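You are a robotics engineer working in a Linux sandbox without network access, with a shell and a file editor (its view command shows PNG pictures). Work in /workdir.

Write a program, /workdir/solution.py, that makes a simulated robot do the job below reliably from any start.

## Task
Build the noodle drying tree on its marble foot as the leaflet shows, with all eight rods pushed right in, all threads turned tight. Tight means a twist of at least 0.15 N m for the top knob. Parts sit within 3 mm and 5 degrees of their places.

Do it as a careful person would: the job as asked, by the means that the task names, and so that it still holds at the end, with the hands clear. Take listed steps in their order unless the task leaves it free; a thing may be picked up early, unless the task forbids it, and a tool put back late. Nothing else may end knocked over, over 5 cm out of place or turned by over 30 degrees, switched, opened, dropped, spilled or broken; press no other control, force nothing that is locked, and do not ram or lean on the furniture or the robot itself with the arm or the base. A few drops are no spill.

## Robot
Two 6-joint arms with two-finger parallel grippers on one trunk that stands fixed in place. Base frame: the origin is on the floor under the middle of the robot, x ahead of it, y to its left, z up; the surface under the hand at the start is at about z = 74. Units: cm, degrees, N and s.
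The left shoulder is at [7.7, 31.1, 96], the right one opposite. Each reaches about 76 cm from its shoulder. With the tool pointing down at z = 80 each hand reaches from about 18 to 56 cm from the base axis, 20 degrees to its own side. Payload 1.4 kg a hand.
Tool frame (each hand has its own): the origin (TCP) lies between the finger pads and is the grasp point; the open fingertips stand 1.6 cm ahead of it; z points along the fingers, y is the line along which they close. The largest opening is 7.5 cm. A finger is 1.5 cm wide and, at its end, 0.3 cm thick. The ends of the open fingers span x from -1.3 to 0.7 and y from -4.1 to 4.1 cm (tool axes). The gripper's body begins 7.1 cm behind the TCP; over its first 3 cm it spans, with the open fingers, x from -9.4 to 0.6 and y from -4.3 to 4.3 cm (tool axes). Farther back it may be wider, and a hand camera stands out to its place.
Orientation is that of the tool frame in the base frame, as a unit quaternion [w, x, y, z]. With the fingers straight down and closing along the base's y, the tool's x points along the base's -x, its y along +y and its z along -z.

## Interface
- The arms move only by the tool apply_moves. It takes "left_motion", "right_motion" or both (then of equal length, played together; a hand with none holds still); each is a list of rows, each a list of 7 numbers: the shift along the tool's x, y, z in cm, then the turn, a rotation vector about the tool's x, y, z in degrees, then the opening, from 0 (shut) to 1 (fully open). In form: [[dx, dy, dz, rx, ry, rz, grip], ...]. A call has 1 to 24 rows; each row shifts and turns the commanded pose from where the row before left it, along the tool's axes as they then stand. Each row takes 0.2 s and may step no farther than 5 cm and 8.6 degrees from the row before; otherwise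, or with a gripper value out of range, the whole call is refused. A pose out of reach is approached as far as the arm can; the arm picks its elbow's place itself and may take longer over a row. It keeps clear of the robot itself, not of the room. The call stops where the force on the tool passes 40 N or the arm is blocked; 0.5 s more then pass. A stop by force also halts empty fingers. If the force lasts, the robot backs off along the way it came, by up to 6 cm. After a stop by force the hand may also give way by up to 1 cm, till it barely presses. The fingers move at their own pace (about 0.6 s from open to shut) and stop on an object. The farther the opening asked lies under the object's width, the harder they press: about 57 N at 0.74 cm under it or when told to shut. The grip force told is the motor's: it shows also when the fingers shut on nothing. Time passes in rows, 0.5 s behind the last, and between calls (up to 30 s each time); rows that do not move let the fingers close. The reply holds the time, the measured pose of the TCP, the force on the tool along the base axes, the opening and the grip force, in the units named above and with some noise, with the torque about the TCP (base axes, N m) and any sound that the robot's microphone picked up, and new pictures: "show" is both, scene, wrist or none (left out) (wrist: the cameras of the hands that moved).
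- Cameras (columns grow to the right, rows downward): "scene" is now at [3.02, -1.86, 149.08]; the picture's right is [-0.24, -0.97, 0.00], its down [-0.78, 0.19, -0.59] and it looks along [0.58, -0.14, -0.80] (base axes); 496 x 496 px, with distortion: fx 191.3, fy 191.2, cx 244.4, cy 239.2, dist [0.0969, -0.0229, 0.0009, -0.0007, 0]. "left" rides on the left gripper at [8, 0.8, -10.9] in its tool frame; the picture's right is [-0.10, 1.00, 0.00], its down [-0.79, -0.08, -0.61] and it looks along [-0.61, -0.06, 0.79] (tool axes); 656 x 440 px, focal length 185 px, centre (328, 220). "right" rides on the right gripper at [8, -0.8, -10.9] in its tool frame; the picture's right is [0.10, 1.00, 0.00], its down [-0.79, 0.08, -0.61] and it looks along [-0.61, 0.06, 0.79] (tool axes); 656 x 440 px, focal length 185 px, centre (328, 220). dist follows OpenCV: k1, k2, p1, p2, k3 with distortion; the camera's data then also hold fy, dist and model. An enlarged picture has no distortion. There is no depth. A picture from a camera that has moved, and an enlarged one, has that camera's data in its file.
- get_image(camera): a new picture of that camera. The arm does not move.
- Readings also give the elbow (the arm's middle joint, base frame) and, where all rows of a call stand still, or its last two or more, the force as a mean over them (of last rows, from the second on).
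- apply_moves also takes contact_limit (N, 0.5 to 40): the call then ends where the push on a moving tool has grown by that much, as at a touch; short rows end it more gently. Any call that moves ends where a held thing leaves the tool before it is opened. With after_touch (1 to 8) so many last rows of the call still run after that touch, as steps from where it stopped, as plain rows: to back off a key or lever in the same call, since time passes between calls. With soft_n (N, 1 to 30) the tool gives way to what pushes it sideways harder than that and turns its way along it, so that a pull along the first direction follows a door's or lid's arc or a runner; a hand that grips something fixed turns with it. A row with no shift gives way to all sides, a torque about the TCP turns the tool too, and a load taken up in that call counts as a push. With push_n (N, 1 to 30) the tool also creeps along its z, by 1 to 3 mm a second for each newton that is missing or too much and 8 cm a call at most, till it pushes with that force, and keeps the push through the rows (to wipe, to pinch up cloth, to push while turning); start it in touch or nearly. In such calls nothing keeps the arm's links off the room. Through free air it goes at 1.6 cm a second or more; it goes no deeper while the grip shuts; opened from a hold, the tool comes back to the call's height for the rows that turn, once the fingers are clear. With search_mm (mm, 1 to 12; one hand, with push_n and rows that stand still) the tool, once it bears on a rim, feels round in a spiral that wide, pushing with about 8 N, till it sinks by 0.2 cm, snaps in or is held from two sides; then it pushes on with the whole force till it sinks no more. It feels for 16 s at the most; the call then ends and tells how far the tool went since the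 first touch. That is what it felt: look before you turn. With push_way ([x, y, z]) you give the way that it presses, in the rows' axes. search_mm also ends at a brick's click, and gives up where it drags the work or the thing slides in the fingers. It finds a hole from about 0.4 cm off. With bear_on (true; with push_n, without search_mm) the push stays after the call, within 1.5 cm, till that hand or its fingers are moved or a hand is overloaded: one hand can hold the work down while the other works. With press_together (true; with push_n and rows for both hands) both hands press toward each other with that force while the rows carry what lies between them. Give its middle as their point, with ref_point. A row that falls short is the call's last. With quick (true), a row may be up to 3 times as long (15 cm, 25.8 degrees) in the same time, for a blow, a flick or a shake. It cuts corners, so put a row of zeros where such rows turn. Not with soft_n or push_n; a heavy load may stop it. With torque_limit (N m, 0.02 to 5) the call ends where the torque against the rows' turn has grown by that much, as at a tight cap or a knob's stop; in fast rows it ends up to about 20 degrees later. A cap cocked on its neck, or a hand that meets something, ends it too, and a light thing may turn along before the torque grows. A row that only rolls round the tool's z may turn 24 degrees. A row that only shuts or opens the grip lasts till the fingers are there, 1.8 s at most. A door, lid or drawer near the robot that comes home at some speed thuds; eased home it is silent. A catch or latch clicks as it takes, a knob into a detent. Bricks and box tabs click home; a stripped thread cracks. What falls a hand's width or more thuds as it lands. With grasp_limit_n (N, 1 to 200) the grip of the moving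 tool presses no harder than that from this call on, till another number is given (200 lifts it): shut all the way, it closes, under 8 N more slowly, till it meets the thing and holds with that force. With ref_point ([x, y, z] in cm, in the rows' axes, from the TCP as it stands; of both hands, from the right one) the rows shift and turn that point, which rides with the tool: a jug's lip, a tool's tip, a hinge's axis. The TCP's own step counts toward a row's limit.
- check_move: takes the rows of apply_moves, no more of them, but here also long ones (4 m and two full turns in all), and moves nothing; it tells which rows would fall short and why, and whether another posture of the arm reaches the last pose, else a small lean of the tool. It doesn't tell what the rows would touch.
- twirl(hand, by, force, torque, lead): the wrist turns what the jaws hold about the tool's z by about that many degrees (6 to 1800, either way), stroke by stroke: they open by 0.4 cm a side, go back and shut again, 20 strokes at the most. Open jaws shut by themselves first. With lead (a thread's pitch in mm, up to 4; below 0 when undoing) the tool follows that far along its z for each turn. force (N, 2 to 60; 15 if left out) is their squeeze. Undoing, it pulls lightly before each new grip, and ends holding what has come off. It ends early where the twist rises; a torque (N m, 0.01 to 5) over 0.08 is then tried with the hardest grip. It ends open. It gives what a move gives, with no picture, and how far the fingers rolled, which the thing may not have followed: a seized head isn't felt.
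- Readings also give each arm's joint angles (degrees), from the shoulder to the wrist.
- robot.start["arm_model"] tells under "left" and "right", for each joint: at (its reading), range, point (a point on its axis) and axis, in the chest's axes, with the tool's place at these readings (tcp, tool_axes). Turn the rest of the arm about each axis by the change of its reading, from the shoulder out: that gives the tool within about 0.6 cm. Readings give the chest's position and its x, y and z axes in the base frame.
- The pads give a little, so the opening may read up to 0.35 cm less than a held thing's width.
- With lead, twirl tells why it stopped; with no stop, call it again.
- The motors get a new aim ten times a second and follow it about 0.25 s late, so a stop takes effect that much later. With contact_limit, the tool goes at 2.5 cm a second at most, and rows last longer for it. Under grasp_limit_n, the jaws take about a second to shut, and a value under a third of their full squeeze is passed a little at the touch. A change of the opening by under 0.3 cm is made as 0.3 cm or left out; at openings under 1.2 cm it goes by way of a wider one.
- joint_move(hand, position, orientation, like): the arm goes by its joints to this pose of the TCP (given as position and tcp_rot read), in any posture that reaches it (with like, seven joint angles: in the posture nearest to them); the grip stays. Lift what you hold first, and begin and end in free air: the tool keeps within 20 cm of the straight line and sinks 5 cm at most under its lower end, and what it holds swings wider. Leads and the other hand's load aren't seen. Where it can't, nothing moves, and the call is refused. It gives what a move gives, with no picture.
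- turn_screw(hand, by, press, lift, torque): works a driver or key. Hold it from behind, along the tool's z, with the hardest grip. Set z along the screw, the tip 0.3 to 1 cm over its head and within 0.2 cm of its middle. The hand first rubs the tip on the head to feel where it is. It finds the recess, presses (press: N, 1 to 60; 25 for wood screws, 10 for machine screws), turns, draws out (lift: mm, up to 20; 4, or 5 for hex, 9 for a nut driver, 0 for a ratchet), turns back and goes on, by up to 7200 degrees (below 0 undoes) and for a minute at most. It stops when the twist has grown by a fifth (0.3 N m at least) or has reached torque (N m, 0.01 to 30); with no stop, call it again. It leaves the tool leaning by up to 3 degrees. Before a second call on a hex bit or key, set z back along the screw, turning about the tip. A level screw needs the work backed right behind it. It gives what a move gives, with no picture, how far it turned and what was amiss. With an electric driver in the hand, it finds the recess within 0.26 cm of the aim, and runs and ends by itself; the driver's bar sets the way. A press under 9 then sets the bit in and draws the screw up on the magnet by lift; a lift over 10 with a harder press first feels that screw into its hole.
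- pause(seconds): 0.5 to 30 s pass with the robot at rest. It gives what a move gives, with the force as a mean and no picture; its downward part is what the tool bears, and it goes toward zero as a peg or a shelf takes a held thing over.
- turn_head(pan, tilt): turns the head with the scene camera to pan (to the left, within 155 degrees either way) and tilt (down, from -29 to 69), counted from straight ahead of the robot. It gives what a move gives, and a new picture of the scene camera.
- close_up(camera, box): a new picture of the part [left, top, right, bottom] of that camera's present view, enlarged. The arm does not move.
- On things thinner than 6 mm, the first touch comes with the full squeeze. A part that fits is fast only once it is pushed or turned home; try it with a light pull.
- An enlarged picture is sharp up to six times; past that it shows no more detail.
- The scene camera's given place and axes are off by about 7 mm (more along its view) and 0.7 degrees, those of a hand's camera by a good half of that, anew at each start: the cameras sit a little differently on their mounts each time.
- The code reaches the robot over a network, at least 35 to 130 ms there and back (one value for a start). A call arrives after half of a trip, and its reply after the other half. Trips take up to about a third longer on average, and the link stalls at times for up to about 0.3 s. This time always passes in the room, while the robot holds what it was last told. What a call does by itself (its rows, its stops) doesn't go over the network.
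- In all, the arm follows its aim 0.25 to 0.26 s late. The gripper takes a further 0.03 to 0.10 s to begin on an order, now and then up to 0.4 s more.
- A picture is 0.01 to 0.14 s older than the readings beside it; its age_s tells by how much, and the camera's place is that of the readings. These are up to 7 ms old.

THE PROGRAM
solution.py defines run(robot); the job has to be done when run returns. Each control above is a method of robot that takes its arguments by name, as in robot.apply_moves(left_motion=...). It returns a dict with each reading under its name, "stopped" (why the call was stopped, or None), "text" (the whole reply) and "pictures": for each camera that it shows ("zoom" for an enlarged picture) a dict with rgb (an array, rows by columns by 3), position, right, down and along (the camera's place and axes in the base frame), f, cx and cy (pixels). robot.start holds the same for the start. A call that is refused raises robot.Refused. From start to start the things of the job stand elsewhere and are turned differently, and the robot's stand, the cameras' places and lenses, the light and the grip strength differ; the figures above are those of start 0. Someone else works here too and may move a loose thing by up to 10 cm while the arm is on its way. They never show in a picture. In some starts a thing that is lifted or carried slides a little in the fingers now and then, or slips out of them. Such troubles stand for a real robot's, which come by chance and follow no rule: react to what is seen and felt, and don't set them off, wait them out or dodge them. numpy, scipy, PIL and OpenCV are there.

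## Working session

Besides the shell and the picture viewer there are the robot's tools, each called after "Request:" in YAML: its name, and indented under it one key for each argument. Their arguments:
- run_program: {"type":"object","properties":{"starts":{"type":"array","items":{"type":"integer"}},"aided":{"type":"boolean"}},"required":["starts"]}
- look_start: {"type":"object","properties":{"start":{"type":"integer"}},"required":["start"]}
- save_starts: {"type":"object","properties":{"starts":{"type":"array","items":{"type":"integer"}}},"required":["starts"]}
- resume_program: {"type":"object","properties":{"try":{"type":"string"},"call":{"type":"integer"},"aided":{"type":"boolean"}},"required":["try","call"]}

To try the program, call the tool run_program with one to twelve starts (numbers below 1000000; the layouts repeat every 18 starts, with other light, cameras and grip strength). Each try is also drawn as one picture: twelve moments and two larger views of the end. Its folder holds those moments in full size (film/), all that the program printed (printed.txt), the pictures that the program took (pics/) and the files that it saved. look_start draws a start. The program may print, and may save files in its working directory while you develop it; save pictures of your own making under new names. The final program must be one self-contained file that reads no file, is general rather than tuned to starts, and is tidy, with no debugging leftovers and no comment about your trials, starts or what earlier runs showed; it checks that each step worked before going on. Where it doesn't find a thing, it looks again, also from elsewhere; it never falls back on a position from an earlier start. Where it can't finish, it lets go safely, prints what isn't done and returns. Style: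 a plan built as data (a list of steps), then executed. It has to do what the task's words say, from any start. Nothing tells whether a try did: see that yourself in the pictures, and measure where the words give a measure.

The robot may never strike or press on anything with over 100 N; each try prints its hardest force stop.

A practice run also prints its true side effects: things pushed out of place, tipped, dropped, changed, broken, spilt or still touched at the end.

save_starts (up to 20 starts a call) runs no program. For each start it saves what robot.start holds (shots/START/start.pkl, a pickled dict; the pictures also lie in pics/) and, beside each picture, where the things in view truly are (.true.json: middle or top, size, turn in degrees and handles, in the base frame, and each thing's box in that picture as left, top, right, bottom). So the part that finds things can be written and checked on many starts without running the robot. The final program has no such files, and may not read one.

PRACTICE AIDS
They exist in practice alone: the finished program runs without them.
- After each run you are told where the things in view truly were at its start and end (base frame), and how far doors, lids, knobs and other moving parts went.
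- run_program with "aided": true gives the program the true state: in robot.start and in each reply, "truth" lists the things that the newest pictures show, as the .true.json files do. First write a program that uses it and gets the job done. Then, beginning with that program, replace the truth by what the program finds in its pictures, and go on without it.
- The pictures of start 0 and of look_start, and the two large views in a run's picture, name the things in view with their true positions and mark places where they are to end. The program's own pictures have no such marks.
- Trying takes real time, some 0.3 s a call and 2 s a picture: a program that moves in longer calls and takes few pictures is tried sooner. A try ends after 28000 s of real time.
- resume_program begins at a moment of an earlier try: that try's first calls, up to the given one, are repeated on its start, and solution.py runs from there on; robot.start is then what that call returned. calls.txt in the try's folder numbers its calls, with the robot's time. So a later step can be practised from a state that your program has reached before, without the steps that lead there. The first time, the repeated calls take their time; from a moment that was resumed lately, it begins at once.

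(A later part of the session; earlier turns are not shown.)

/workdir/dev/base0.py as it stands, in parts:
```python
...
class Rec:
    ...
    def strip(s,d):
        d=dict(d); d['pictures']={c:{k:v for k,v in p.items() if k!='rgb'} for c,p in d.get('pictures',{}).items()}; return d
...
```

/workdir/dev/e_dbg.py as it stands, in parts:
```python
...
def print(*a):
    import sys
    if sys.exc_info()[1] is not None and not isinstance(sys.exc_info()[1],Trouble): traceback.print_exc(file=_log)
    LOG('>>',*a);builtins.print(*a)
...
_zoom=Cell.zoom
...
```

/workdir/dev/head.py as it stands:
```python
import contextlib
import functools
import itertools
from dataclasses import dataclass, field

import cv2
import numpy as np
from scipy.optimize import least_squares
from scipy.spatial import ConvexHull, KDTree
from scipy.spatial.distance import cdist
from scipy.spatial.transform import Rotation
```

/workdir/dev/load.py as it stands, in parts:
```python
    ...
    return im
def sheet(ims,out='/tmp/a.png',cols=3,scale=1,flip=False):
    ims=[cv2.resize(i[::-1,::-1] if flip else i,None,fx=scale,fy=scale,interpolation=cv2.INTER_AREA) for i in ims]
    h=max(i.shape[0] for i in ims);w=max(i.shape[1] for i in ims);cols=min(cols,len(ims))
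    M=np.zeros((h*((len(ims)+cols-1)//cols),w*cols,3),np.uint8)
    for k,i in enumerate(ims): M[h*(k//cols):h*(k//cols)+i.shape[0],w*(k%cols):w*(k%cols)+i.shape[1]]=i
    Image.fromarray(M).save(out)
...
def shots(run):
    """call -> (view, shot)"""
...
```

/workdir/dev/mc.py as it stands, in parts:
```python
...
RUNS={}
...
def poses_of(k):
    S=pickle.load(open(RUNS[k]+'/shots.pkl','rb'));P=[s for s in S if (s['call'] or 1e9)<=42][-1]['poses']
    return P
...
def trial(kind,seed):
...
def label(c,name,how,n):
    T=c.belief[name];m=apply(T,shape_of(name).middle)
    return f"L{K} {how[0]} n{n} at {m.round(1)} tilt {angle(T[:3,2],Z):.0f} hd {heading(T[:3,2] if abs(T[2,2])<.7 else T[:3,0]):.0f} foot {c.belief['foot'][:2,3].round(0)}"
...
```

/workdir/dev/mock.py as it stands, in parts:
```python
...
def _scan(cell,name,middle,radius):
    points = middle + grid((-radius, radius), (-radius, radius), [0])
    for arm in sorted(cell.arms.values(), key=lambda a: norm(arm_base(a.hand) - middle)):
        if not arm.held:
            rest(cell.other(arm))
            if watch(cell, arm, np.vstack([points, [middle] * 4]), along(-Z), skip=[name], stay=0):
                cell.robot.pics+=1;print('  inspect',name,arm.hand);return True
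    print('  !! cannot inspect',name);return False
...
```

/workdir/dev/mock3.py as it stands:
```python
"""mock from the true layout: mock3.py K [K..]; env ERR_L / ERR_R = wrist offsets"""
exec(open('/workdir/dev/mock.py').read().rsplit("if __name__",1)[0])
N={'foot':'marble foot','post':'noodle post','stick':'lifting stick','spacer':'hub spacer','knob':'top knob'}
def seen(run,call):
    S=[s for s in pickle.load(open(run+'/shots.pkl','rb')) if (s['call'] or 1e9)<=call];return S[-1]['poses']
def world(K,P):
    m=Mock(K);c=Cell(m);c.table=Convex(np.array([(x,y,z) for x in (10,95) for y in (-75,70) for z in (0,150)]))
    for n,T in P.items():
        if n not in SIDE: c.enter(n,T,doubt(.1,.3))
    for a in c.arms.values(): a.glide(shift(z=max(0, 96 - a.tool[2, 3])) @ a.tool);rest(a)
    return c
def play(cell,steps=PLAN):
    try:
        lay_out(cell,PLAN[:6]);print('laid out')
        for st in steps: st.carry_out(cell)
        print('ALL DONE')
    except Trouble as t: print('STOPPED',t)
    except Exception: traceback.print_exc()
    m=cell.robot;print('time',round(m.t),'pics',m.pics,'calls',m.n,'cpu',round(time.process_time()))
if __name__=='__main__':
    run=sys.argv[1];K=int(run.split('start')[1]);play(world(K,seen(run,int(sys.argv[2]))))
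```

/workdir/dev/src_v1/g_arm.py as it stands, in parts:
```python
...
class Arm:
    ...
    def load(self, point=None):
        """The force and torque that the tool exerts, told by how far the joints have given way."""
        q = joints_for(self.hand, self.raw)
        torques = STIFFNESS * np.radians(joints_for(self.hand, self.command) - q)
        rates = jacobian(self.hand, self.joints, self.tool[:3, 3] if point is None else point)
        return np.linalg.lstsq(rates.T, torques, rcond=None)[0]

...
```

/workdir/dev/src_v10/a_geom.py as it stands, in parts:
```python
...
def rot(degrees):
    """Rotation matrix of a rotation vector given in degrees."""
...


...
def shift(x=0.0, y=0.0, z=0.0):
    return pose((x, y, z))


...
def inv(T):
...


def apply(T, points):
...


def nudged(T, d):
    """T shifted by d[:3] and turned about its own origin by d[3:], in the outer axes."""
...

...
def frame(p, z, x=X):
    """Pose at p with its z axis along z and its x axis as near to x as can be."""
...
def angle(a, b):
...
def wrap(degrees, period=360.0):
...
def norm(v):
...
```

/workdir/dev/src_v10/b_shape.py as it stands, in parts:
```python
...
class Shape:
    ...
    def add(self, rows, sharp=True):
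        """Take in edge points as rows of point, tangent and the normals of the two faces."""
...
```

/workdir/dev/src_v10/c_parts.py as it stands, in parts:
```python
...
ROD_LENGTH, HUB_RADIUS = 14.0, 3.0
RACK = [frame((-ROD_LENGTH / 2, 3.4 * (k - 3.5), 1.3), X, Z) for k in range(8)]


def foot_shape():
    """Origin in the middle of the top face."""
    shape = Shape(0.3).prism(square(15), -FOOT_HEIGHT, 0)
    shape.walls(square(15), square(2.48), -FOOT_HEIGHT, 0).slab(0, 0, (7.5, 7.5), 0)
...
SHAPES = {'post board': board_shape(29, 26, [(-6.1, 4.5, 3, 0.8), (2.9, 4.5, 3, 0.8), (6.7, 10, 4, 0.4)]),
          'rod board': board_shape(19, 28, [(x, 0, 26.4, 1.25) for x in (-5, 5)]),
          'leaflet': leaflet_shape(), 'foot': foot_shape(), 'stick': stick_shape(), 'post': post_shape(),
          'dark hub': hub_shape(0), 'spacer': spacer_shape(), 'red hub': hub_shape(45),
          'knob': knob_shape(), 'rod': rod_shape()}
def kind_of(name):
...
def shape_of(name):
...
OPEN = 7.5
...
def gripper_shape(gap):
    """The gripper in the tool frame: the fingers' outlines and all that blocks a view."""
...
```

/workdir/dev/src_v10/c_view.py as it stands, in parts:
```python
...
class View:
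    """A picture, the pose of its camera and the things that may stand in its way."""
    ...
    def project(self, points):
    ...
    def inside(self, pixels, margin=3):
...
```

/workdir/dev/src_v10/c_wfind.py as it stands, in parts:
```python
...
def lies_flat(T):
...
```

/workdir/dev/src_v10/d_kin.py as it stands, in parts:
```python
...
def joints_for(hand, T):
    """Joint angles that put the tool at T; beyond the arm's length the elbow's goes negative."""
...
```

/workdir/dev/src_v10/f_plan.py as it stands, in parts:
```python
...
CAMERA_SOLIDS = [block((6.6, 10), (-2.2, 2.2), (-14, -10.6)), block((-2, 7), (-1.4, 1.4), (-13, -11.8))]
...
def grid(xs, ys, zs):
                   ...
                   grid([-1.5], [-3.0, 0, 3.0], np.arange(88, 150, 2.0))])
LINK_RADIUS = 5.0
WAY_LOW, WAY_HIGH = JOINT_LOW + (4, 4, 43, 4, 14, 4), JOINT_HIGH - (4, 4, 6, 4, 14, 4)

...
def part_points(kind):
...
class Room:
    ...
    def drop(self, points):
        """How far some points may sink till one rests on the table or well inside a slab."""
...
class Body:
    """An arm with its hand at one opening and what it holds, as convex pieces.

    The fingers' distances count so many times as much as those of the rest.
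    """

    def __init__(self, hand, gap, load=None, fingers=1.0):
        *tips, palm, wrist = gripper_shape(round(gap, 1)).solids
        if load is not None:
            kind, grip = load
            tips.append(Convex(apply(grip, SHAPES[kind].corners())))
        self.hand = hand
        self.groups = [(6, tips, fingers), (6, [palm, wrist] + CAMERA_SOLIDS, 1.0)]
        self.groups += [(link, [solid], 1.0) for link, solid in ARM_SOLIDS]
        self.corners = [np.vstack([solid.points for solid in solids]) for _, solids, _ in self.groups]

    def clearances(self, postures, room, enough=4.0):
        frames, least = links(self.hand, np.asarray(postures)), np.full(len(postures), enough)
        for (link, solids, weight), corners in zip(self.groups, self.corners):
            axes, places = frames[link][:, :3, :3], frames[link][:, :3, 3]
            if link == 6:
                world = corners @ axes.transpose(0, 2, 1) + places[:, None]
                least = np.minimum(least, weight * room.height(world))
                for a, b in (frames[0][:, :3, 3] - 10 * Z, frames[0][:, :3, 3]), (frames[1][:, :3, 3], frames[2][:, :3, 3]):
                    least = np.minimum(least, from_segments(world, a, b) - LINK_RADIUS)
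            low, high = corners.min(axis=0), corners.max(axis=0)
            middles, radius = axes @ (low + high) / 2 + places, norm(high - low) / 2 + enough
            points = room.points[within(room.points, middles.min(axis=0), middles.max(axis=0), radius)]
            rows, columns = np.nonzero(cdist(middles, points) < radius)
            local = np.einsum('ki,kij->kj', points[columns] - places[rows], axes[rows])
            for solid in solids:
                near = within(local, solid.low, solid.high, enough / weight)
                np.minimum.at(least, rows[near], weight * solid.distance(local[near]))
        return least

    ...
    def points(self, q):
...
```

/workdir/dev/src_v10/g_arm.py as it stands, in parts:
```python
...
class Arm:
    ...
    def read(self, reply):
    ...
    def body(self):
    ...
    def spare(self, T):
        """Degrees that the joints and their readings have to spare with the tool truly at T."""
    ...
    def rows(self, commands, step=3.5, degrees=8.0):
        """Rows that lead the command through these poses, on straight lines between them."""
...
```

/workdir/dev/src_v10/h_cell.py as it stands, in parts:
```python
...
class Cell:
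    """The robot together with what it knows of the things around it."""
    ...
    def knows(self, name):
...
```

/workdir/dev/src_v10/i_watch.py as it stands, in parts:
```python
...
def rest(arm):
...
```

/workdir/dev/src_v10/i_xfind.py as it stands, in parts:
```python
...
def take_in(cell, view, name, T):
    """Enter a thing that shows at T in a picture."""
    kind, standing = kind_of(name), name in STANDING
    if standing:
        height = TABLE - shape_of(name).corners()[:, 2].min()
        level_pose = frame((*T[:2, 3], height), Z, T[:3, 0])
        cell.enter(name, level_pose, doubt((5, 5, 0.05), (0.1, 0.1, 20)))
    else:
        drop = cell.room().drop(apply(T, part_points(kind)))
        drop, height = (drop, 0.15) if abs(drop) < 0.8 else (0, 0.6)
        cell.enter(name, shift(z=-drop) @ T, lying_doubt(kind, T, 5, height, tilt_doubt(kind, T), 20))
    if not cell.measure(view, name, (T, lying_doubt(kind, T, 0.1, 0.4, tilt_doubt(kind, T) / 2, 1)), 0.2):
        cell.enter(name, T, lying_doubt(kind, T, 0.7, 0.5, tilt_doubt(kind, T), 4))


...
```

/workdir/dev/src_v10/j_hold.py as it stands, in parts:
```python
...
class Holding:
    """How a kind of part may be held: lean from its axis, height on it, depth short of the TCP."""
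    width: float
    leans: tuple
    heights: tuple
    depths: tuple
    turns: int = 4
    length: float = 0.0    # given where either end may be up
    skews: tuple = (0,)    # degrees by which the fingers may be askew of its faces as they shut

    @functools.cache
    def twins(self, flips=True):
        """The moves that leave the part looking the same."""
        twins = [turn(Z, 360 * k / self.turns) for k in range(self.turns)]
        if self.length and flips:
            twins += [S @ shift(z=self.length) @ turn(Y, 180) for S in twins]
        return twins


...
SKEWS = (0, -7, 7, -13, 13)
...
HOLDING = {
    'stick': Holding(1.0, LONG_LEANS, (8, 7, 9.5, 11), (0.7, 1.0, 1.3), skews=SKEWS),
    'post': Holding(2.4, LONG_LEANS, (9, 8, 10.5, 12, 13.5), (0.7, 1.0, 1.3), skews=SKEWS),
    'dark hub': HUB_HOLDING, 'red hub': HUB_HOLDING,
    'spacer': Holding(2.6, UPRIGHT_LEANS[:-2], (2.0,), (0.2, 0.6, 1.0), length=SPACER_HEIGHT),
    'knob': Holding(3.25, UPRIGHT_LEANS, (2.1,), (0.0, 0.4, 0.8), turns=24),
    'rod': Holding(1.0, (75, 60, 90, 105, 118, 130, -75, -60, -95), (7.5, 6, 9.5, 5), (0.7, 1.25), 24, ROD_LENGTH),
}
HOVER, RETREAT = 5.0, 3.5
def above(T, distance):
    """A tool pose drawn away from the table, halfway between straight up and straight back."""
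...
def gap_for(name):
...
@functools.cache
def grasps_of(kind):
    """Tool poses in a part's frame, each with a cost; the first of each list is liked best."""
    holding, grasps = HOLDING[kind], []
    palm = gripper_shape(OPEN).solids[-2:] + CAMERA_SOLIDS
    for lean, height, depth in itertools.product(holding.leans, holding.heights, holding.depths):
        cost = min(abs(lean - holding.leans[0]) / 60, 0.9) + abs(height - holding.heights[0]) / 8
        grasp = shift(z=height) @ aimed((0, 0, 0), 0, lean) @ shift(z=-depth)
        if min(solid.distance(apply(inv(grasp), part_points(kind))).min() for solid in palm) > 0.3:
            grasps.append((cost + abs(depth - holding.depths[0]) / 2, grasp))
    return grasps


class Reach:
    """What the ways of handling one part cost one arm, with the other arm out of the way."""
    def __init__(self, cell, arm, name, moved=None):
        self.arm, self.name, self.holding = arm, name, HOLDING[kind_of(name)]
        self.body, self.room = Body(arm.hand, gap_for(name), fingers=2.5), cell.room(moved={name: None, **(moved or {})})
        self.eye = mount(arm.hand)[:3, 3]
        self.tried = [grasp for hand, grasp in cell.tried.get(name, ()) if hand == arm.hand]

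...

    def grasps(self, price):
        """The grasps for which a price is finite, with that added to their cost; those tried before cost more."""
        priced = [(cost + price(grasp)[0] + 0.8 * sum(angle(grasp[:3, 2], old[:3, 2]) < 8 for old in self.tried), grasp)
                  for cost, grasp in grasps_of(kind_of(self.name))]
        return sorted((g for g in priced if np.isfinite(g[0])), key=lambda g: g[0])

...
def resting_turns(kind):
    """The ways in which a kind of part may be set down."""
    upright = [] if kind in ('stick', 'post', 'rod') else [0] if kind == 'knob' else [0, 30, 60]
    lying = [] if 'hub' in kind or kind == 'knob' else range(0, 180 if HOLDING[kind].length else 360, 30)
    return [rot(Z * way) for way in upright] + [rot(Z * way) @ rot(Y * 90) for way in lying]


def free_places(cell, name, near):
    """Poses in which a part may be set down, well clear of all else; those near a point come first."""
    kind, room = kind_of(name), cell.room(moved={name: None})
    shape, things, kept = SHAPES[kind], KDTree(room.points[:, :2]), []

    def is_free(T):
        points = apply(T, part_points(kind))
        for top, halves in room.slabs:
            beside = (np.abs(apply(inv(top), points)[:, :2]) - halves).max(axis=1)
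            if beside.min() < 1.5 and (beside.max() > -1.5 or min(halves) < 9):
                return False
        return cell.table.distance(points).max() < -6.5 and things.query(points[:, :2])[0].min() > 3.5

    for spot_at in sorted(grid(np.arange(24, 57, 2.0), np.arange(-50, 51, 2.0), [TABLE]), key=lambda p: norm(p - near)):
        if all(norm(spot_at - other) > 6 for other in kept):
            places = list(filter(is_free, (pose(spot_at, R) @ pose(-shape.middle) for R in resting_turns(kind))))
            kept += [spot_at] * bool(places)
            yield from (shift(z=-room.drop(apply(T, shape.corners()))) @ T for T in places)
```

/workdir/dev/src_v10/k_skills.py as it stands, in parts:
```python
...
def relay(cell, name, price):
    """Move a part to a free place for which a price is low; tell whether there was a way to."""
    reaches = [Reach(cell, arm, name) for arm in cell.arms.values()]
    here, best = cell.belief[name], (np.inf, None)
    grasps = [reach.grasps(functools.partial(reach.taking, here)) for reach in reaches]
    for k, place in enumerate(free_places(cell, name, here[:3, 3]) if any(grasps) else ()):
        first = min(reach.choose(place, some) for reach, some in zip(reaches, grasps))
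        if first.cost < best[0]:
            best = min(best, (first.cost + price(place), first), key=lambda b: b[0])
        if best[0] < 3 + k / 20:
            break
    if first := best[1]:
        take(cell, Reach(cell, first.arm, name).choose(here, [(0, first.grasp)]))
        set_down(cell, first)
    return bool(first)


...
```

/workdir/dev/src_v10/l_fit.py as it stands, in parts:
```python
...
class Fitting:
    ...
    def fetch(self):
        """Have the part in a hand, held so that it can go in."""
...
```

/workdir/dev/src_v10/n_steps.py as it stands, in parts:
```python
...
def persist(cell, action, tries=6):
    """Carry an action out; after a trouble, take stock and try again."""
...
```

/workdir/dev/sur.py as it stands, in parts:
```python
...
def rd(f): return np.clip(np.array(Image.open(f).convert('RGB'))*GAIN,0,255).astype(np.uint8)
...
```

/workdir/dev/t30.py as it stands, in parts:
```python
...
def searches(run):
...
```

```bash
cd /workdir; cat > dev/sub.py <<'E'
def sub(f,a,b):
    f='/workdir/src/'+f;s=open(f).read(); assert s.count(a)==1,(f,a,s.count(a)); open(f,'w').write(s.replace(a,b))
E
python3 - <<'E'
exec(open('/workdir/dev/sub.py').read())
sub('f_plan.py','''    The fingers' distances count so many times as much as those of the rest.
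    """

    def __init__(self, hand, gap, load=None, fingers=1.0):''','''    At work on a part, the fingers may come much nearer to things than the rest, and graze what it lies on.
    """

    def __init__(self, hand, gap, load=None, at_work=False):''')
sub('f_plan.py','''        self.groups = [(6, tips, fingers), (6''','''        self.groups = [(6, tips, 2.5 if at_work else 1.0), (6''')
sub('f_plan.py','''least = np.minimum(least, weight * room.height(world))''','''least = np.minimum(least, weight * (room.height(world) + GRAZE * (weight > 1)))''')
sub('f_plan.py','LINK_RADIUS = 5.0\n','LINK_RADIUS, GRAZE = 5.0, 0.17\n')
sub('j_hold.py','''        self.body, self.room = Body(arm.hand, gap_for(name), fingers=2.5), cell.room(moved={name: None, **(moved or {})})
''','''        self.body = Body(arm.hand, gap_for(name), at_work=True)
        self.room = cell.room(moved={name: None, **(moved or {})})
''')
sub('j_hold.py','''    skews: tuple = (0,)    # degrees by which the fingers may be askew of its faces as they shut
''','''    skews: tuple = (0,)    # degrees by which the fingers may be askew of its faces as they shut
    ends: tuple = ()       # further heights, good enough only for moving it about
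''')
sub('j_hold.py','''(8, 7, 9.5, 11), (0.7, 1.0, 1.3), skews=SKEWS),''','''(8, 7, 9.5, 11), (0.7, 1.0, 1.3), skews=SKEWS, ends=(1.4, 3, 5, 12.8)),''')
sub('j_hold.py','''(9, 8, 10.5, 12, 13.5), (0.7, 1.0, 1.3), skews=SKEWS),''','''(9, 8, 10.5, 12, 13.5), (0.7, 1.0, 1.3), skews=SKEWS, ends=(4, 6)),''')
sub('j_hold.py','''(7.5, 6, 9.5, 5), (0.7, 1.25), 24, ROD_LENGTH),''','''(7.5, 6, 9.5, 5), (0.7, 1.25),
                   turns=24, length=ROD_LENGTH, ends=(1.2, 3)),''')
sub('j_hold.py','''def grasps_of(kind):
    """Tool poses in a part's frame, each with a cost; the first of each list is liked best."""
    holding, grasps = HOLDING[kind], []
    palm = gripper_shape(OPEN).solids[-2:] + CAMERA_SOLIDS
    for lean, height, depth in itertools.product(holding.leans, holding.heights, holding.depths):
        cost = min(abs(lean - holding.leans[0]) / 60, 0.9) + abs(height - holding.heights[0]) / 8
''','''def grasps_of(kind, anyhow):
    """Tool poses in a part's frame, each with a cost; the first of each list is liked best.

    With anyhow, those are given too that are good enough only for moving the part about.
    """
    holding, grasps = HOLDING[kind], []
    palm = gripper_shape(OPEN).solids[-2:] + CAMERA_SOLIDS
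    proper = list(itertools.product(holding.leans, holding.heights, holding.depths))
    makeshift = itertools.product(range(-150, 151, 15), holding.heights + holding.ends, (*holding.depths[-1:], 1.45))
    for lean, height, depth in dict.fromkeys([*proper, *makeshift] if anyhow else proper):
        cost = min(abs(lean - holding.leans[0]) / 60, 0.9) + abs(height - holding.heights[0]) / 8
        cost += (lean, height, depth) not in proper
''')
sub('j_hold.py','''    def grasps(self, price):
        """The grasps for which a price is finite, with that added to their cost; those tried before cost more."""
        priced = [(cost + price(grasp)[0] + 0.8 * sum(angle(grasp[:3, 2], old[:3, 2]) < 8 for old in self.tried), grasp)
                  for cost, grasp in grasps_of(kind_of(self.name))]
''','''    def grasps(self, price, anyhow=False):
        """The grasps for which a price is finite, with that added to their cost; those tried before cost more."""
        priced = [(cost + price(grasp)[0] + 0.8 * sum(angle(grasp[:3, 2], old[:3, 2]) < 8 for old in self.tried), grasp)
                  for cost, grasp in grasps_of(kind_of(self.name), anyhow)]
''')
sub('j_hold.py','''    """Poses in which a part may be set down, well clear of all else; those near a point come first."""
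    kind, room = kind_of(name), cell.room(moved={name: None})
    shape, things, kept = SHAPES[kind], KDTree(room.points[:, :2]), []
''','''    """Poses in which a part may be set down, well clear of all else; its rests and those near a point come first."""
    kind, room = kind_of(name), cell.room(moved={name: None})
    shape, things, kept = SHAPES[kind], KDTree(room.points[:, :2]), []
    board, rests = RESTS.get(kind, (None, ()))
    if rests and cell.knows(board):
        others = KDTree(cell.room(moved={name: None, board: None}).points)
        places = sorted((cell.belief[board] @ rest for rest in rests), key=lambda T: norm(T[:3, 3] - near))
        yield from (T for T in places if others.query(apply(T, part_points(kind)))[0].min() > 1.6)
''')
sub('c_parts.py','''for k in range(8)]


def foot_shape''','''for k in range(8)]
RESTS = {'rod': ('rod board', RACK),
         'stick': ('post board', [frame((-1.6 - 7 * way, 4.5, 1.3), way * X, Z) for way in (1, -1)])}


def foot_shape''')
sub('k_skills.py','''    grasps = [reach.grasps(functools.partial(reach.taking, here)) for reach in reaches]
''','''    grasps = [reach.grasps(functools.partial(reach.taking, here), anyhow=True)[:40] for reach in reaches]
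''')
E
cat > /tmp/t.py <<'E'
exec(open('/workdir/dev/mc.py').read().rsplit("if __name__",1)[0])
for k in sorted(RUNS):
    P=poses_of(k)
    print(k,[ (inv(P['post board'])@P[n])[:3,3].round(1) for n in('stick','post') if n in P],(inv(P['post board'])@P['stick'])[:3,2].round(2),(inv(P['rod board'])@P['rod 1'])[:3,3].round(1))
E
python3 /tmp/t.py
```

```text
0 [array([-8.5,  4.5,  1.2]), array([-12.8,  10. ,   1.3])] [ 1.  0. -0.] [ -7.  -12.    1.2]
1 [array([-8.5,  4.6,  1.3]), array([-12.8,  10.1,   1.2])] [ 1.  0. -0.] [ -7.1 -11.6   1.3]
2 [array([-8.5,  4.5,  1.3]), array([-12.8,  10. ,   1.3])] [ 1.  0. -0.] [ -7.1 -11.9   1.3]
3 [array([-8.5,  4.5,  1.3]), array([-12.8,  10. ,   1.2])] [ 1.    0.   -0.01] [ -7.  -11.9   1.2]
4 [array([-8.5,  4.5,  1.2]), array([-12.8,  10.1,   1.2])] [ 1.  0. -0.] [ -6.9 -12.    1.3]
5 [array([-8.5,  4.5,  1.3]), array([-12.8,  10. ,   1.3])] [ 1.    0.   -0.01] [ -7.1 -11.7   1.2]
6 [array([-8.5,  4.4,  1.4]), array([-12.8,  10. ,   1.2])] [ 1.    0.01 -0.03] [ -7.  -11.8   1.4]
7 [array([-8.5,  4.5,  1.3]), array([-12.8,  10.1,   1.2])] [ 1.    0.   -0.01] [ -7.1 -11.8   1.2]
8 [array([-8.5,  4.5,  1.3]), array([-12.8,  10. ,   1.2])] [ 1.    0.01 -0.01] [ -7.1 -11.7   1.3]
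9 [array([-8.5,  4.5,  1.3]), array([-12.8,  10. ,   1.2])] [ 1.    0.01 -0.01] [ -7.1 -11.8   1.2]
10 [array([-8.5,  4.6,  1.2]), array([-12.8,  10.1,   1.3])] [ 1.   -0.01  0.  ] [ -7.  -12.    1.2]Traceback (most recent call last):
  File "/tmp/t.py", line 4, in <module>
    print(k,[ (inv(P['post board'])@P[n])[:3,3].round(1) for n in('stick','post') if n in P],(inv(P['post board'])@P['stick'])[:3,2].round(2),(inv(P['rod board'])@P['rod 1'])[:3,3].round(1))
                                                                                                                   ~^^^^^^^^^
KeyError: 'stick'
```

```bash
cd /workdir; export OMP_NUM_THREADS=1; (timeout 560 python3 dev/mc.py any stick,red_hub,spacer 24 0 > /tmp/m1.txt 2>&1 &) ; timeout 560 python3 dev/mc.py any rod,knob 30 0 > /tmp/m2.txt 2>&1; cat /tmp/m1.txt /tmp/m2.txt | cut -c1-190
```

```text
stick ok 21 of 21 moved 12 of 12 relays 8 cpu 171
  red hub 5 L7 m n0 at [ 19.1 -15.2  75.3] tilt 0 hd 27 foot [38. -8.] moves 0 the red hub lies where it cannot be taken [] 2s
red hub ok 23 of 24 moved 6 of 7 relays 3 cpu 25
spacer ok 22 of 22 moved 12 of 12 relays 1 cpu 20
  rod 8 L1 s n0 at [55.5 -5.7 74.5] tilt 90 hd 158 foot [ 46. -11.] moves 4 the rod could not be taken so that it fits [] 84s
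  rod 12 L15 s n3 at [56.9 -1.8 74.5] tilt 90 hd 123 foot [45. -1.] moves 0 the rod 8 lies where it cannot be taken [] 6s
  rod 21 L12 s n7 at [57.1 -3.3 74.5] tilt 90 hd 73 foot [45. -1.] moves 0 the rod 1 lies where it cannot be taken [] 4s
rod ok 26 of 29 moved 2 of 2 relays 15 cpu 463
  knob 6 L2 s n0 at [ 26.6 -32.6  76.6] tilt 82 hd -149 foot [41.  5.] moves 0 the knob lies where it cannot be taken [] 3s
  knob 16 L5 s n0 at [41.7  6.3 78.8] tilt 82 hd 52 foot [39. 11.] moves 0 the knob lies where it cannot be taken [] 4s
```

```bash
cd /workdir; cat > dev/why.py <<'E'
"""why.py KIND SEED: the best grasps by slack and clearance"""
exec(open('/workdir/dev/mc.py').read().rsplit("if __name__",1)[0])
for arg in sys.argv[1:]:
    kind,seed=arg.replace('_',' ').split(':');c,name,step,place,how,n=trial(kind,int(seed));P=c.belief[name];print(arg,label(c,name,how,n))
    for a in c.arms.values():
        r=Reach(c,a,name);rows=[]
        for cost,g in grasps_of(kind,True):
            for S in r.holding.twins():
                T=P@S@g
                if T[2,2]<.1 and abs(T[2,1])<.6:
                    sp=min(a.spare(T),a.spare(above(T,HOVER)))
                    if sp>-6:
                        q=[joints_for(a.hand,U) for U in(T,above(T,HOVER))];cl=r.body.clearances(q,r.room)
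                        rows.append((min((sp-2)/5,cl.min()-.5),round(sp,1),cl.round(2),'tilt',round(T[2,1],2),'dir',T[:3,2].round(2),'q',q[0].round(),q[1].round()))
        for row in sorted(rows,key=lambda x:-x[0])[:2]: print('  ',a.hand,*row[1:])
E
sleep 45; cat /tmp/m2.txt | tail -3; python3 dev/why.py red_hub:5 knob:6 knob:16 rod:12 rod:21 | cut -c1-200
```

```text
rod ok 26 of 29 moved 2 of 2 relays 15 cpu 463
  knob 6 L2 s n0 at [ 26.6 -32.6  76.6] tilt 82 hd -149 foot [41.  5.] moves 0 the knob lies where it cannot be taken [] 3s
  knob 16 L5 s n0 at [41.7  6.3 78.8] tilt 82 hd 52 foot [39. 11.] moves 0 the knob lies where it cannot be taken [] 4s
red_hub:5 L7 m n0 at [ 19.1 -15.2  75.3] tilt 0 hd 27 foot [38. -8.]
   left 22.5 [0.34 1.04] tilt 0.0 dir [-0.23 -0.12 -0.97] q [63. 56. 76. 48. 75. 90.] [62. 51. 73. 56. 75. 89.]
   left 22.3 [0.31 1.04] tilt 0.0 dir [-0.23 -0.12 -0.97] q [63. 55. 76. 49. 75. 90.] [62. 51. 73. 57. 75. 89.]
   right 37.9 [-0.64 -0.24] tilt 0.0 dir [-0.23 -0.12 -0.97] q [ 42.  29. 127.  38.  86.  14.] [ 42.  21. 123.  50.  86.  14.]
   right 39.0 [-0.64 -0.21] tilt 0.0 dir [-0.23 -0.12 -0.97] q [ 42.  29. 128.  37.  86.  14.] [ 42.  22. 124.  49.  86.  14.]
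knob:6 L2 s n0 at [ 26.6 -32.6  76.6] tilt 82 hd -149 foot [41.  5.]
   left 15.6 [-0.08  2.53] tilt -0.6 dir [ 0.21 -0.58 -0.79] q [ 68.  67.  60.  15.  89. 102.] [ 68.  58.  67.  17.  89. 102.]
   left 14.9 [-0.21  4.  ] tilt -0.6 dir [-0.01 -0.69 -0.73] q [63. 71. 58. 11. 71. 99.] [63. 61. 66. 13. 71. 98.]
   right 38.2 [3.13 4.  ] tilt 0.14 dir [-0.19  0.04 -0.98] q [ -3.  24. 130.  38.  88. -33.] [ -3.  16. 125.  50.  88. -34.]
   right 36.8 [3.06 4.  ] tilt -0.12 dir [-0.06 -0.18 -0.98] q [  6.  18. 138.  28. 100. -25.] [  7.  10. 133.  42. 100. -24.]
knob:16 L5 s n0 at [41.7  6.3 78.8] tilt 82 hd 52 foot [39. 11.]
   left 4.1 [0.49 0.44] tilt 0.06 dir [-0.41 -0.45 -0.79] q [15. 65. 60. 73. 57. 63.] [14. 64. 53. 84. 58. 61.]
   left 5.8 [0.24 0.17] tilt 0.06 dir [-0.41 -0.45 -0.79] q [16. 65. 61. 72. 57. 64.] [14. 63. 54. 82. 58. 62.]
   right 42.9 [0.83 2.26] tilt 0.32 dir [ 0.31  0.76 -0.57] q [ 37.  39. 114. -24.  65.   3.] [ 35.  29. 118. -18.  63.   2.]
   right 33.5 [0.31 1.44] tilt 0.32 dir [ 0.15  0.65 -0.75] q [37. 43. 95.  7. 65. -3.] [36. 35. 96. 14. 64. -4.]
rod:12 L15 s n3 at [56.9 -1.8 74.5] tilt 90 hd 123 foot [45. -1.]
   left 12.8 [-0.49  0.32] tilt -0.26 dir [ 0.08 -0.54 -0.84] q [ 22.  67.  54.  41.  62. -26.] [ 21.  61.  54.  47.  62. -28.]
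   left 7.5 [-0.46 -0.65] tilt -0.26 dir [ 0.08 -0.54 -0.84] q [ 23.  73.  43.  45.  62. -25.] [ 22.  66.  44.  51.  62. -27.]
   right 5.5 [0.28 0.04] tilt 0.26 dir [ 0.22  0.14 -0.97] q [23. 74. 39. 52. 87. 81.] [23. 68. 40. 57. 87. 80.]
   right 6.6 [0.28 0.04] tilt 0.26 dir [ 0.22  0.14 -0.97] q [24. 73. 41. 51. 88. 82.] [24. 67. 42. 56. 88. 82.]
rod:21 L12 s n7 at [57.1 -3.3 74.5] tilt 90 hd 73 foot [45. -1.]
   left -1.5 [-0.82  0.94] tilt -0.26 dir [ 0.07 -0.54 -0.84] q [15. 86. 25. 55. 60. 88.] [14. 78. 31. 58. 59. 87.]
   left -1.0 [-0.98  1.11] tilt -0.26 dir [ 0.07 -0.54 -0.84] q [15. 86. 26. 54. 60. 88.] [14. 77. 32. 58. 59. 87.]
   right -2.3 [-0.4   1.96] tilt -0.26 dir [-0.07  0.54 -0.84] q [  9.  69.  60.  50.  57. 120.] [  7.  64.  59.  58.  57. 118.]
   right 19.1 [-0.51  0.07] tilt 0.0 dir [ 0.15  0.48 -0.87] q [ 19.  60.  66.  35.  66. -51.] [ 17.  54.  67.  41.  66. -52.]
```

```bash
cd /workdir; python3 - <<'E'
exec(open('/workdir/dev/sub.py').read())
sub('j_hold.py','''    lying = [] if 'hub' in kind or kind == 'knob' else range(0, 180 if HOLDING[kind].length else 360, 30)
    return [rot(Z * way) for way in upright] + [rot(Z * way) @ rot(Y * 90) for way in lying]
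''','''    lying = [] if 'hub' in kind else range(0, 180 if HOLDING[kind].length else 360, 30)
    tilt = 81.5 if kind == 'knob' else 90
    return [rot(Z * way) for way in upright] + [rot(Z * way) @ rot(Y * tilt) for way in lying]
''')
sub('k_skills.py','anyhow=True)[:40]','anyhow=True)[:60]')
E
cat > dev/one.py <<'E'
"""one.py KIND:SEED ... full output"""
exec(open('/workdir/dev/mc.py').read().rsplit("if __name__",1)[0])
for arg in sys.argv[1:]:
    kind,seed=arg.replace('_',' ').split(':');c,name,step,place,how,n=trial(kind,int(seed));print(arg,label(c,name,how,n))
    try:
        f=step.skill(c,step,place);persist(c,f.run) if kind!='knob' else f.fetch()
    except Trouble as e: print('FAILED',e)
E
export OMP_NUM_THREADS=1; (python3 dev/one.py knob:6 knob:16 > /tmp/m1.txt 2>&1 &); python3 dev/one.py rod:8 | cut -c1-160; cut -c1-160 /tmp/m1.txt
```

```text
rod:8 L1 s n0 at [55.5 -5.7 74.5] tilt 90 hd 158 foot [ 46. -11.]
  inspect rod 2 right
TAKE t18 cpu14 rod 1 left cost 0.36 [-1.25  0.    7.5 ] skew 0 lean 90
  SET DOWN rod 1 [43.  26.  74.5] [1. 0. 0.] 0
  inspect rod 1 left
TAKE t49 cpu30 rod 1 left cost 1.65 [1.45 0.   7.5 ] skew 0 lean -90
  SET DOWN rod 1 [39.   2.  74.5] [-1.  0. -0.] 0
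  inspect rod 1 left
TAKE t64 cpu56 rod 1 right cost 1.42 [-1.45  0.    7.5 ] skew 0 lean 90
  SET DOWN rod 1 [ 36.    -27.     75.504] [-0. -1.  0.] 0
  inspect rod 1 right
TAKE t96 cpu84 rod 1 right cost 1.37 [1.45 0.   7.5 ] skew 0 lean -90
  SET DOWN rod 1 [ 30.    -49.     75.503] [0. 1. 0.] 0
FAILED the rod could not be taken so that it fits
knob:6 L2 s n0 at [ 26.6 -32.6  76.6] tilt 82 hd -149 foot [41.  5.]
  inspect knob right
TAKE t13 cpu4 knob right cost 0.79 [0.8 0.  2.1] skew 0 lean -90
  SET DOWN knob [ 28.    -33.681  76.325] [0.    0.989 0.148] 0
  inspect knob right
TAKE t29 cpu6 knob right cost 1.42 [-0.655  0.     2.559] skew 0 lean 55
knob:16 L5 s n0 at [41.7  6.3 78.8] tilt 82 hd 52 foot [39. 11.]
  inspect knob left
TAKE t17 cpu13 knob right cost 2.19 [-1.025  0.     1.075] skew 0 lean 135
  SET DOWN knob [ 44.    -11.681  76.288] [0.    0.989 0.148] 0
  inspect knob right
TAKE t46 cpu15 knob right cost 1.58 [-0.788  0.     2.239] skew 0 lean 80
```

```bash
cd /workdir; python3 - <<'E'
exec(open('/workdir/dev/sub.py').read())
sub('f_plan.py','LINK_RADIUS, GRAZE = 5.0, 0.17\n','LINK_RADIUS, GRAZE = 5.0, 0.25\n')
sub('i_xfind.py','''        drop, height = (drop, 0.15) if abs(drop) < 0.8 else (0, 0.6)
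''','''        drop, height = (drop, 0.08 if lies_flat(T) else 0.15) if abs(drop) < 0.8 else (0, 0.6)
''')
s=open('/workdir/dev/mock.py').read()
s=s.replace("cell.robot.pics+=1;print('  inspect',name,arm.hand);return True","""T=cell.belief[name];d=cell.room(moved={name:None}).drop(apply(T,part_points(kind_of(name))))
                if abs(d)<.3: cell.belief.values[name]=shift(z=-d-.05)@T
                cell.robot.pics+=1;print('  inspect',name,arm.hand);return True""")
open('/workdir/dev/mock.py','w').write(s)
E
export OMP_NUM_THREADS=1; nohup python3 dev/mc.py full rod,stick,knob,spacer,red_hub,post,dark_hub 30 100 > /tmp/m1.txt 2>&1 &
cat > /tmp/hue.py <<'E'
"""hue and saturation of parts in the saved hand pictures"""
exec(open('/workdir/dev/sur.py').read().split("if __name__")[0])
import re,collections
out=[]
for d in sorted(glob.glob('/workdir/runs/0[34]*_start*')):
    if not os.path.exists(d+'/shots.pkl') or d.split('/')[-1][:3] not in('030','032','036','040','041'): continue
    log=pickle.load(open(d+'/log.pkl','rb'));start=log[0][2]
    for c,p in start['pictures'].items(): p['rgb']=rd(f'{d}/pics/000_{c}.png')
    class R: pass
    R.start=start;cell=Cell(R)
    files=sorted(glob.glob(d+'/pics/*_zoom.png'),key=lambda f:int(os.path.basename(f).split('_')[0]))
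    calls=[k for k,(n,kw,r) in enumerate(log) if n=='close_up']
    if len(calls)!=len(files): print(d,len(calls),len(files));continue
    F=dict(zip(calls,files));S={s['call']:s for s in pickle.load(open(d+'/shots.pkl','rb'))}
    for l in open(d+'/dbg.txt'):
        m=re.match(r' search\d+ c(\d+) (left|right) +(.*) mark ([\d.]+)',l)
        if m: out.append(dict(run=d,call=int(m[1]),cam=m[2]+' camera',name=m[3],mark=float(m[4]),line=l.strip(),file=F[int(m[1])],pic=log[int(m[1])][2]['pictures']['zoom'],shot=S.get(int(m[1])),gains=cell.gains[m[2]+' camera']))
pickle.dump(out,open('/workdir/dev/searches.pkl','wb'))
by=collections.defaultdict(list)
for o in out:
    if not o['run'].endswith(('start56','start59')): by[kind_of(o['name'])].append(o['mark'])
for k,v in by.items(): print(k,len(v),np.sort(v)[:16])
E
python3 /tmp/hue.py
```

```text
stick 40 [0.74 0.75 0.77 0.78 0.78 0.79 0.79 0.79 0.79 0.79 0.8  0.8  0.8  0.8  0.8  0.8 ]
post 40 [0.58 0.65 0.78 0.78 0.79 0.79 0.79 0.81 0.82 0.82 0.82 0.82 0.82 0.82 0.82 0.82]
dark hub 48 [0.81 0.82 0.82 0.83 0.83 0.85 0.86 0.86 0.86 0.86 0.87 0.87 0.88 0.88 0.88 0.89]
spacer 54 [0.64 0.65 0.67 0.68 0.69 0.71 0.72 0.72 0.75 0.76 0.77 0.77 0.77 0.78 0.8  0.8 ]
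red hub 52 [0.73 0.81 0.89 0.89 0.9  0.9  0.9  0.9  0.91 0.91 0.91 0.91 0.91 0.92 0.92 0.92]
knob 44 [0.62 0.62 0.64 0.65 0.65 0.7  0.71 0.71 0.72 0.72 0.74 0.75 0.76 0.77 0.78 0.78]
rod 10 [0.14 0.25 0.5  0.54 0.73 0.79 0.82 0.83 0.88 0.97]
foot 2 [0.83 0.87]
```

```bash
cd /workdir; cat > /tmp/hue2.py <<'E'
exec(open('/workdir/dev/sur.py').read().split("if __name__")[0])
import re,collections
D=collections.defaultdict(list)
for d in sorted(glob.glob('/workdir/runs/0[34]*_start*')):
    if not os.path.exists(d+'/shots.pkl') or d.split('/')[-1][:3] not in('030','032','036','040','041'): continue
    log=pickle.load(open(d+'/log.pkl','rb'));start=log[0][2]
    for c,p in start['pictures'].items(): p['rgb']=rd(f'{d}/pics/000_{c}.png')
    class R: pass
    R.start=start;cell=Cell(R)
    files=sorted(glob.glob(d+'/pics/*_zoom.png'),key=lambda f:int(os.path.basename(f).split('_')[0]))
    calls=[k for k,(n,kw,r) in enumerate(log) if n=='close_up'];F=dict(zip(calls,files));S={s['call']:s for s in pickle.load(open(d+'/shots.pkl','rb'))}
    done=set()
    for l in open(d+'/dbg.txt'):
        m=re.match(r'  fit\d+ c(\d+) (left|right) +(spacer|knob|dark hub|red hub|post) sup ([\d.]+) n \d+ d \[(.*)\]',l)
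        if m and float(m[4])>.6 and int(m[1]) in S and m[3] in S[int(m[1])]['poses'] and sum(x[0]==m[3] for x in done)<4:
            c=int(m[1]);s=S[c];T=nudged(s['poses'][m[3]],np.array(m[5].split(),float))
            if T[2,3]>82: continue
            done.add((m[3],c));v=View(dict(log[c][2]['pictures']['zoom'],rgb=rd(F[c])),s['camera'],gains=cell.gains[m[2]+' camera'])
            px=v.project(apply(T,shape_of(m[3]).filling));px=np.round(px[v.inside(px)]).astype(int)
            if len(px)<30: continue
            hsv=cv2.cvtColor(np.minimum(cv2.blur(v.rgb,(3,3))*np.float32(v.gains/255),1),cv2.COLOR_RGB2HSV)[px[:,1],px[:,0]]
            hsv[:,0]=wrap(hsv[:,0]);D[m[3]].append((d[14:],c,hsv))
import matplotlib;matplotlib.use('Agg');import matplotlib.pyplot as plt
fig,ax=plt.subplots(2,3,figsize=(13,8))
for a,(n,col) in zip(ax.ravel(),(('spacer','y'),('knob','b'),('dark hub','k'),('post','g'),('red hub','r'))):
    H=np.vstack([h for _,_,h in D[n]]);a.scatter(H[:,0],H[:,2],s=2,c=H[:,1],vmin=.2,vmax=.9,cmap='jet');a.set_xlim(-20,65);a.set_ylim(0,1);a.set_title(n);a.grid()
plt.tight_layout();plt.savefig('/tmp/a.png')
E
python3 /tmp/hue2.py
```

```text
Traceback (most recent call last):
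  File "/tmp/hue2.py", line 23, in <module>
    import matplotlib;matplotlib.use('Agg');import matplotlib.pyplot as plt
    ^^^^^^^^^^^^^^^^^
ModuleNotFoundError: No module named 'matplotlib'
```

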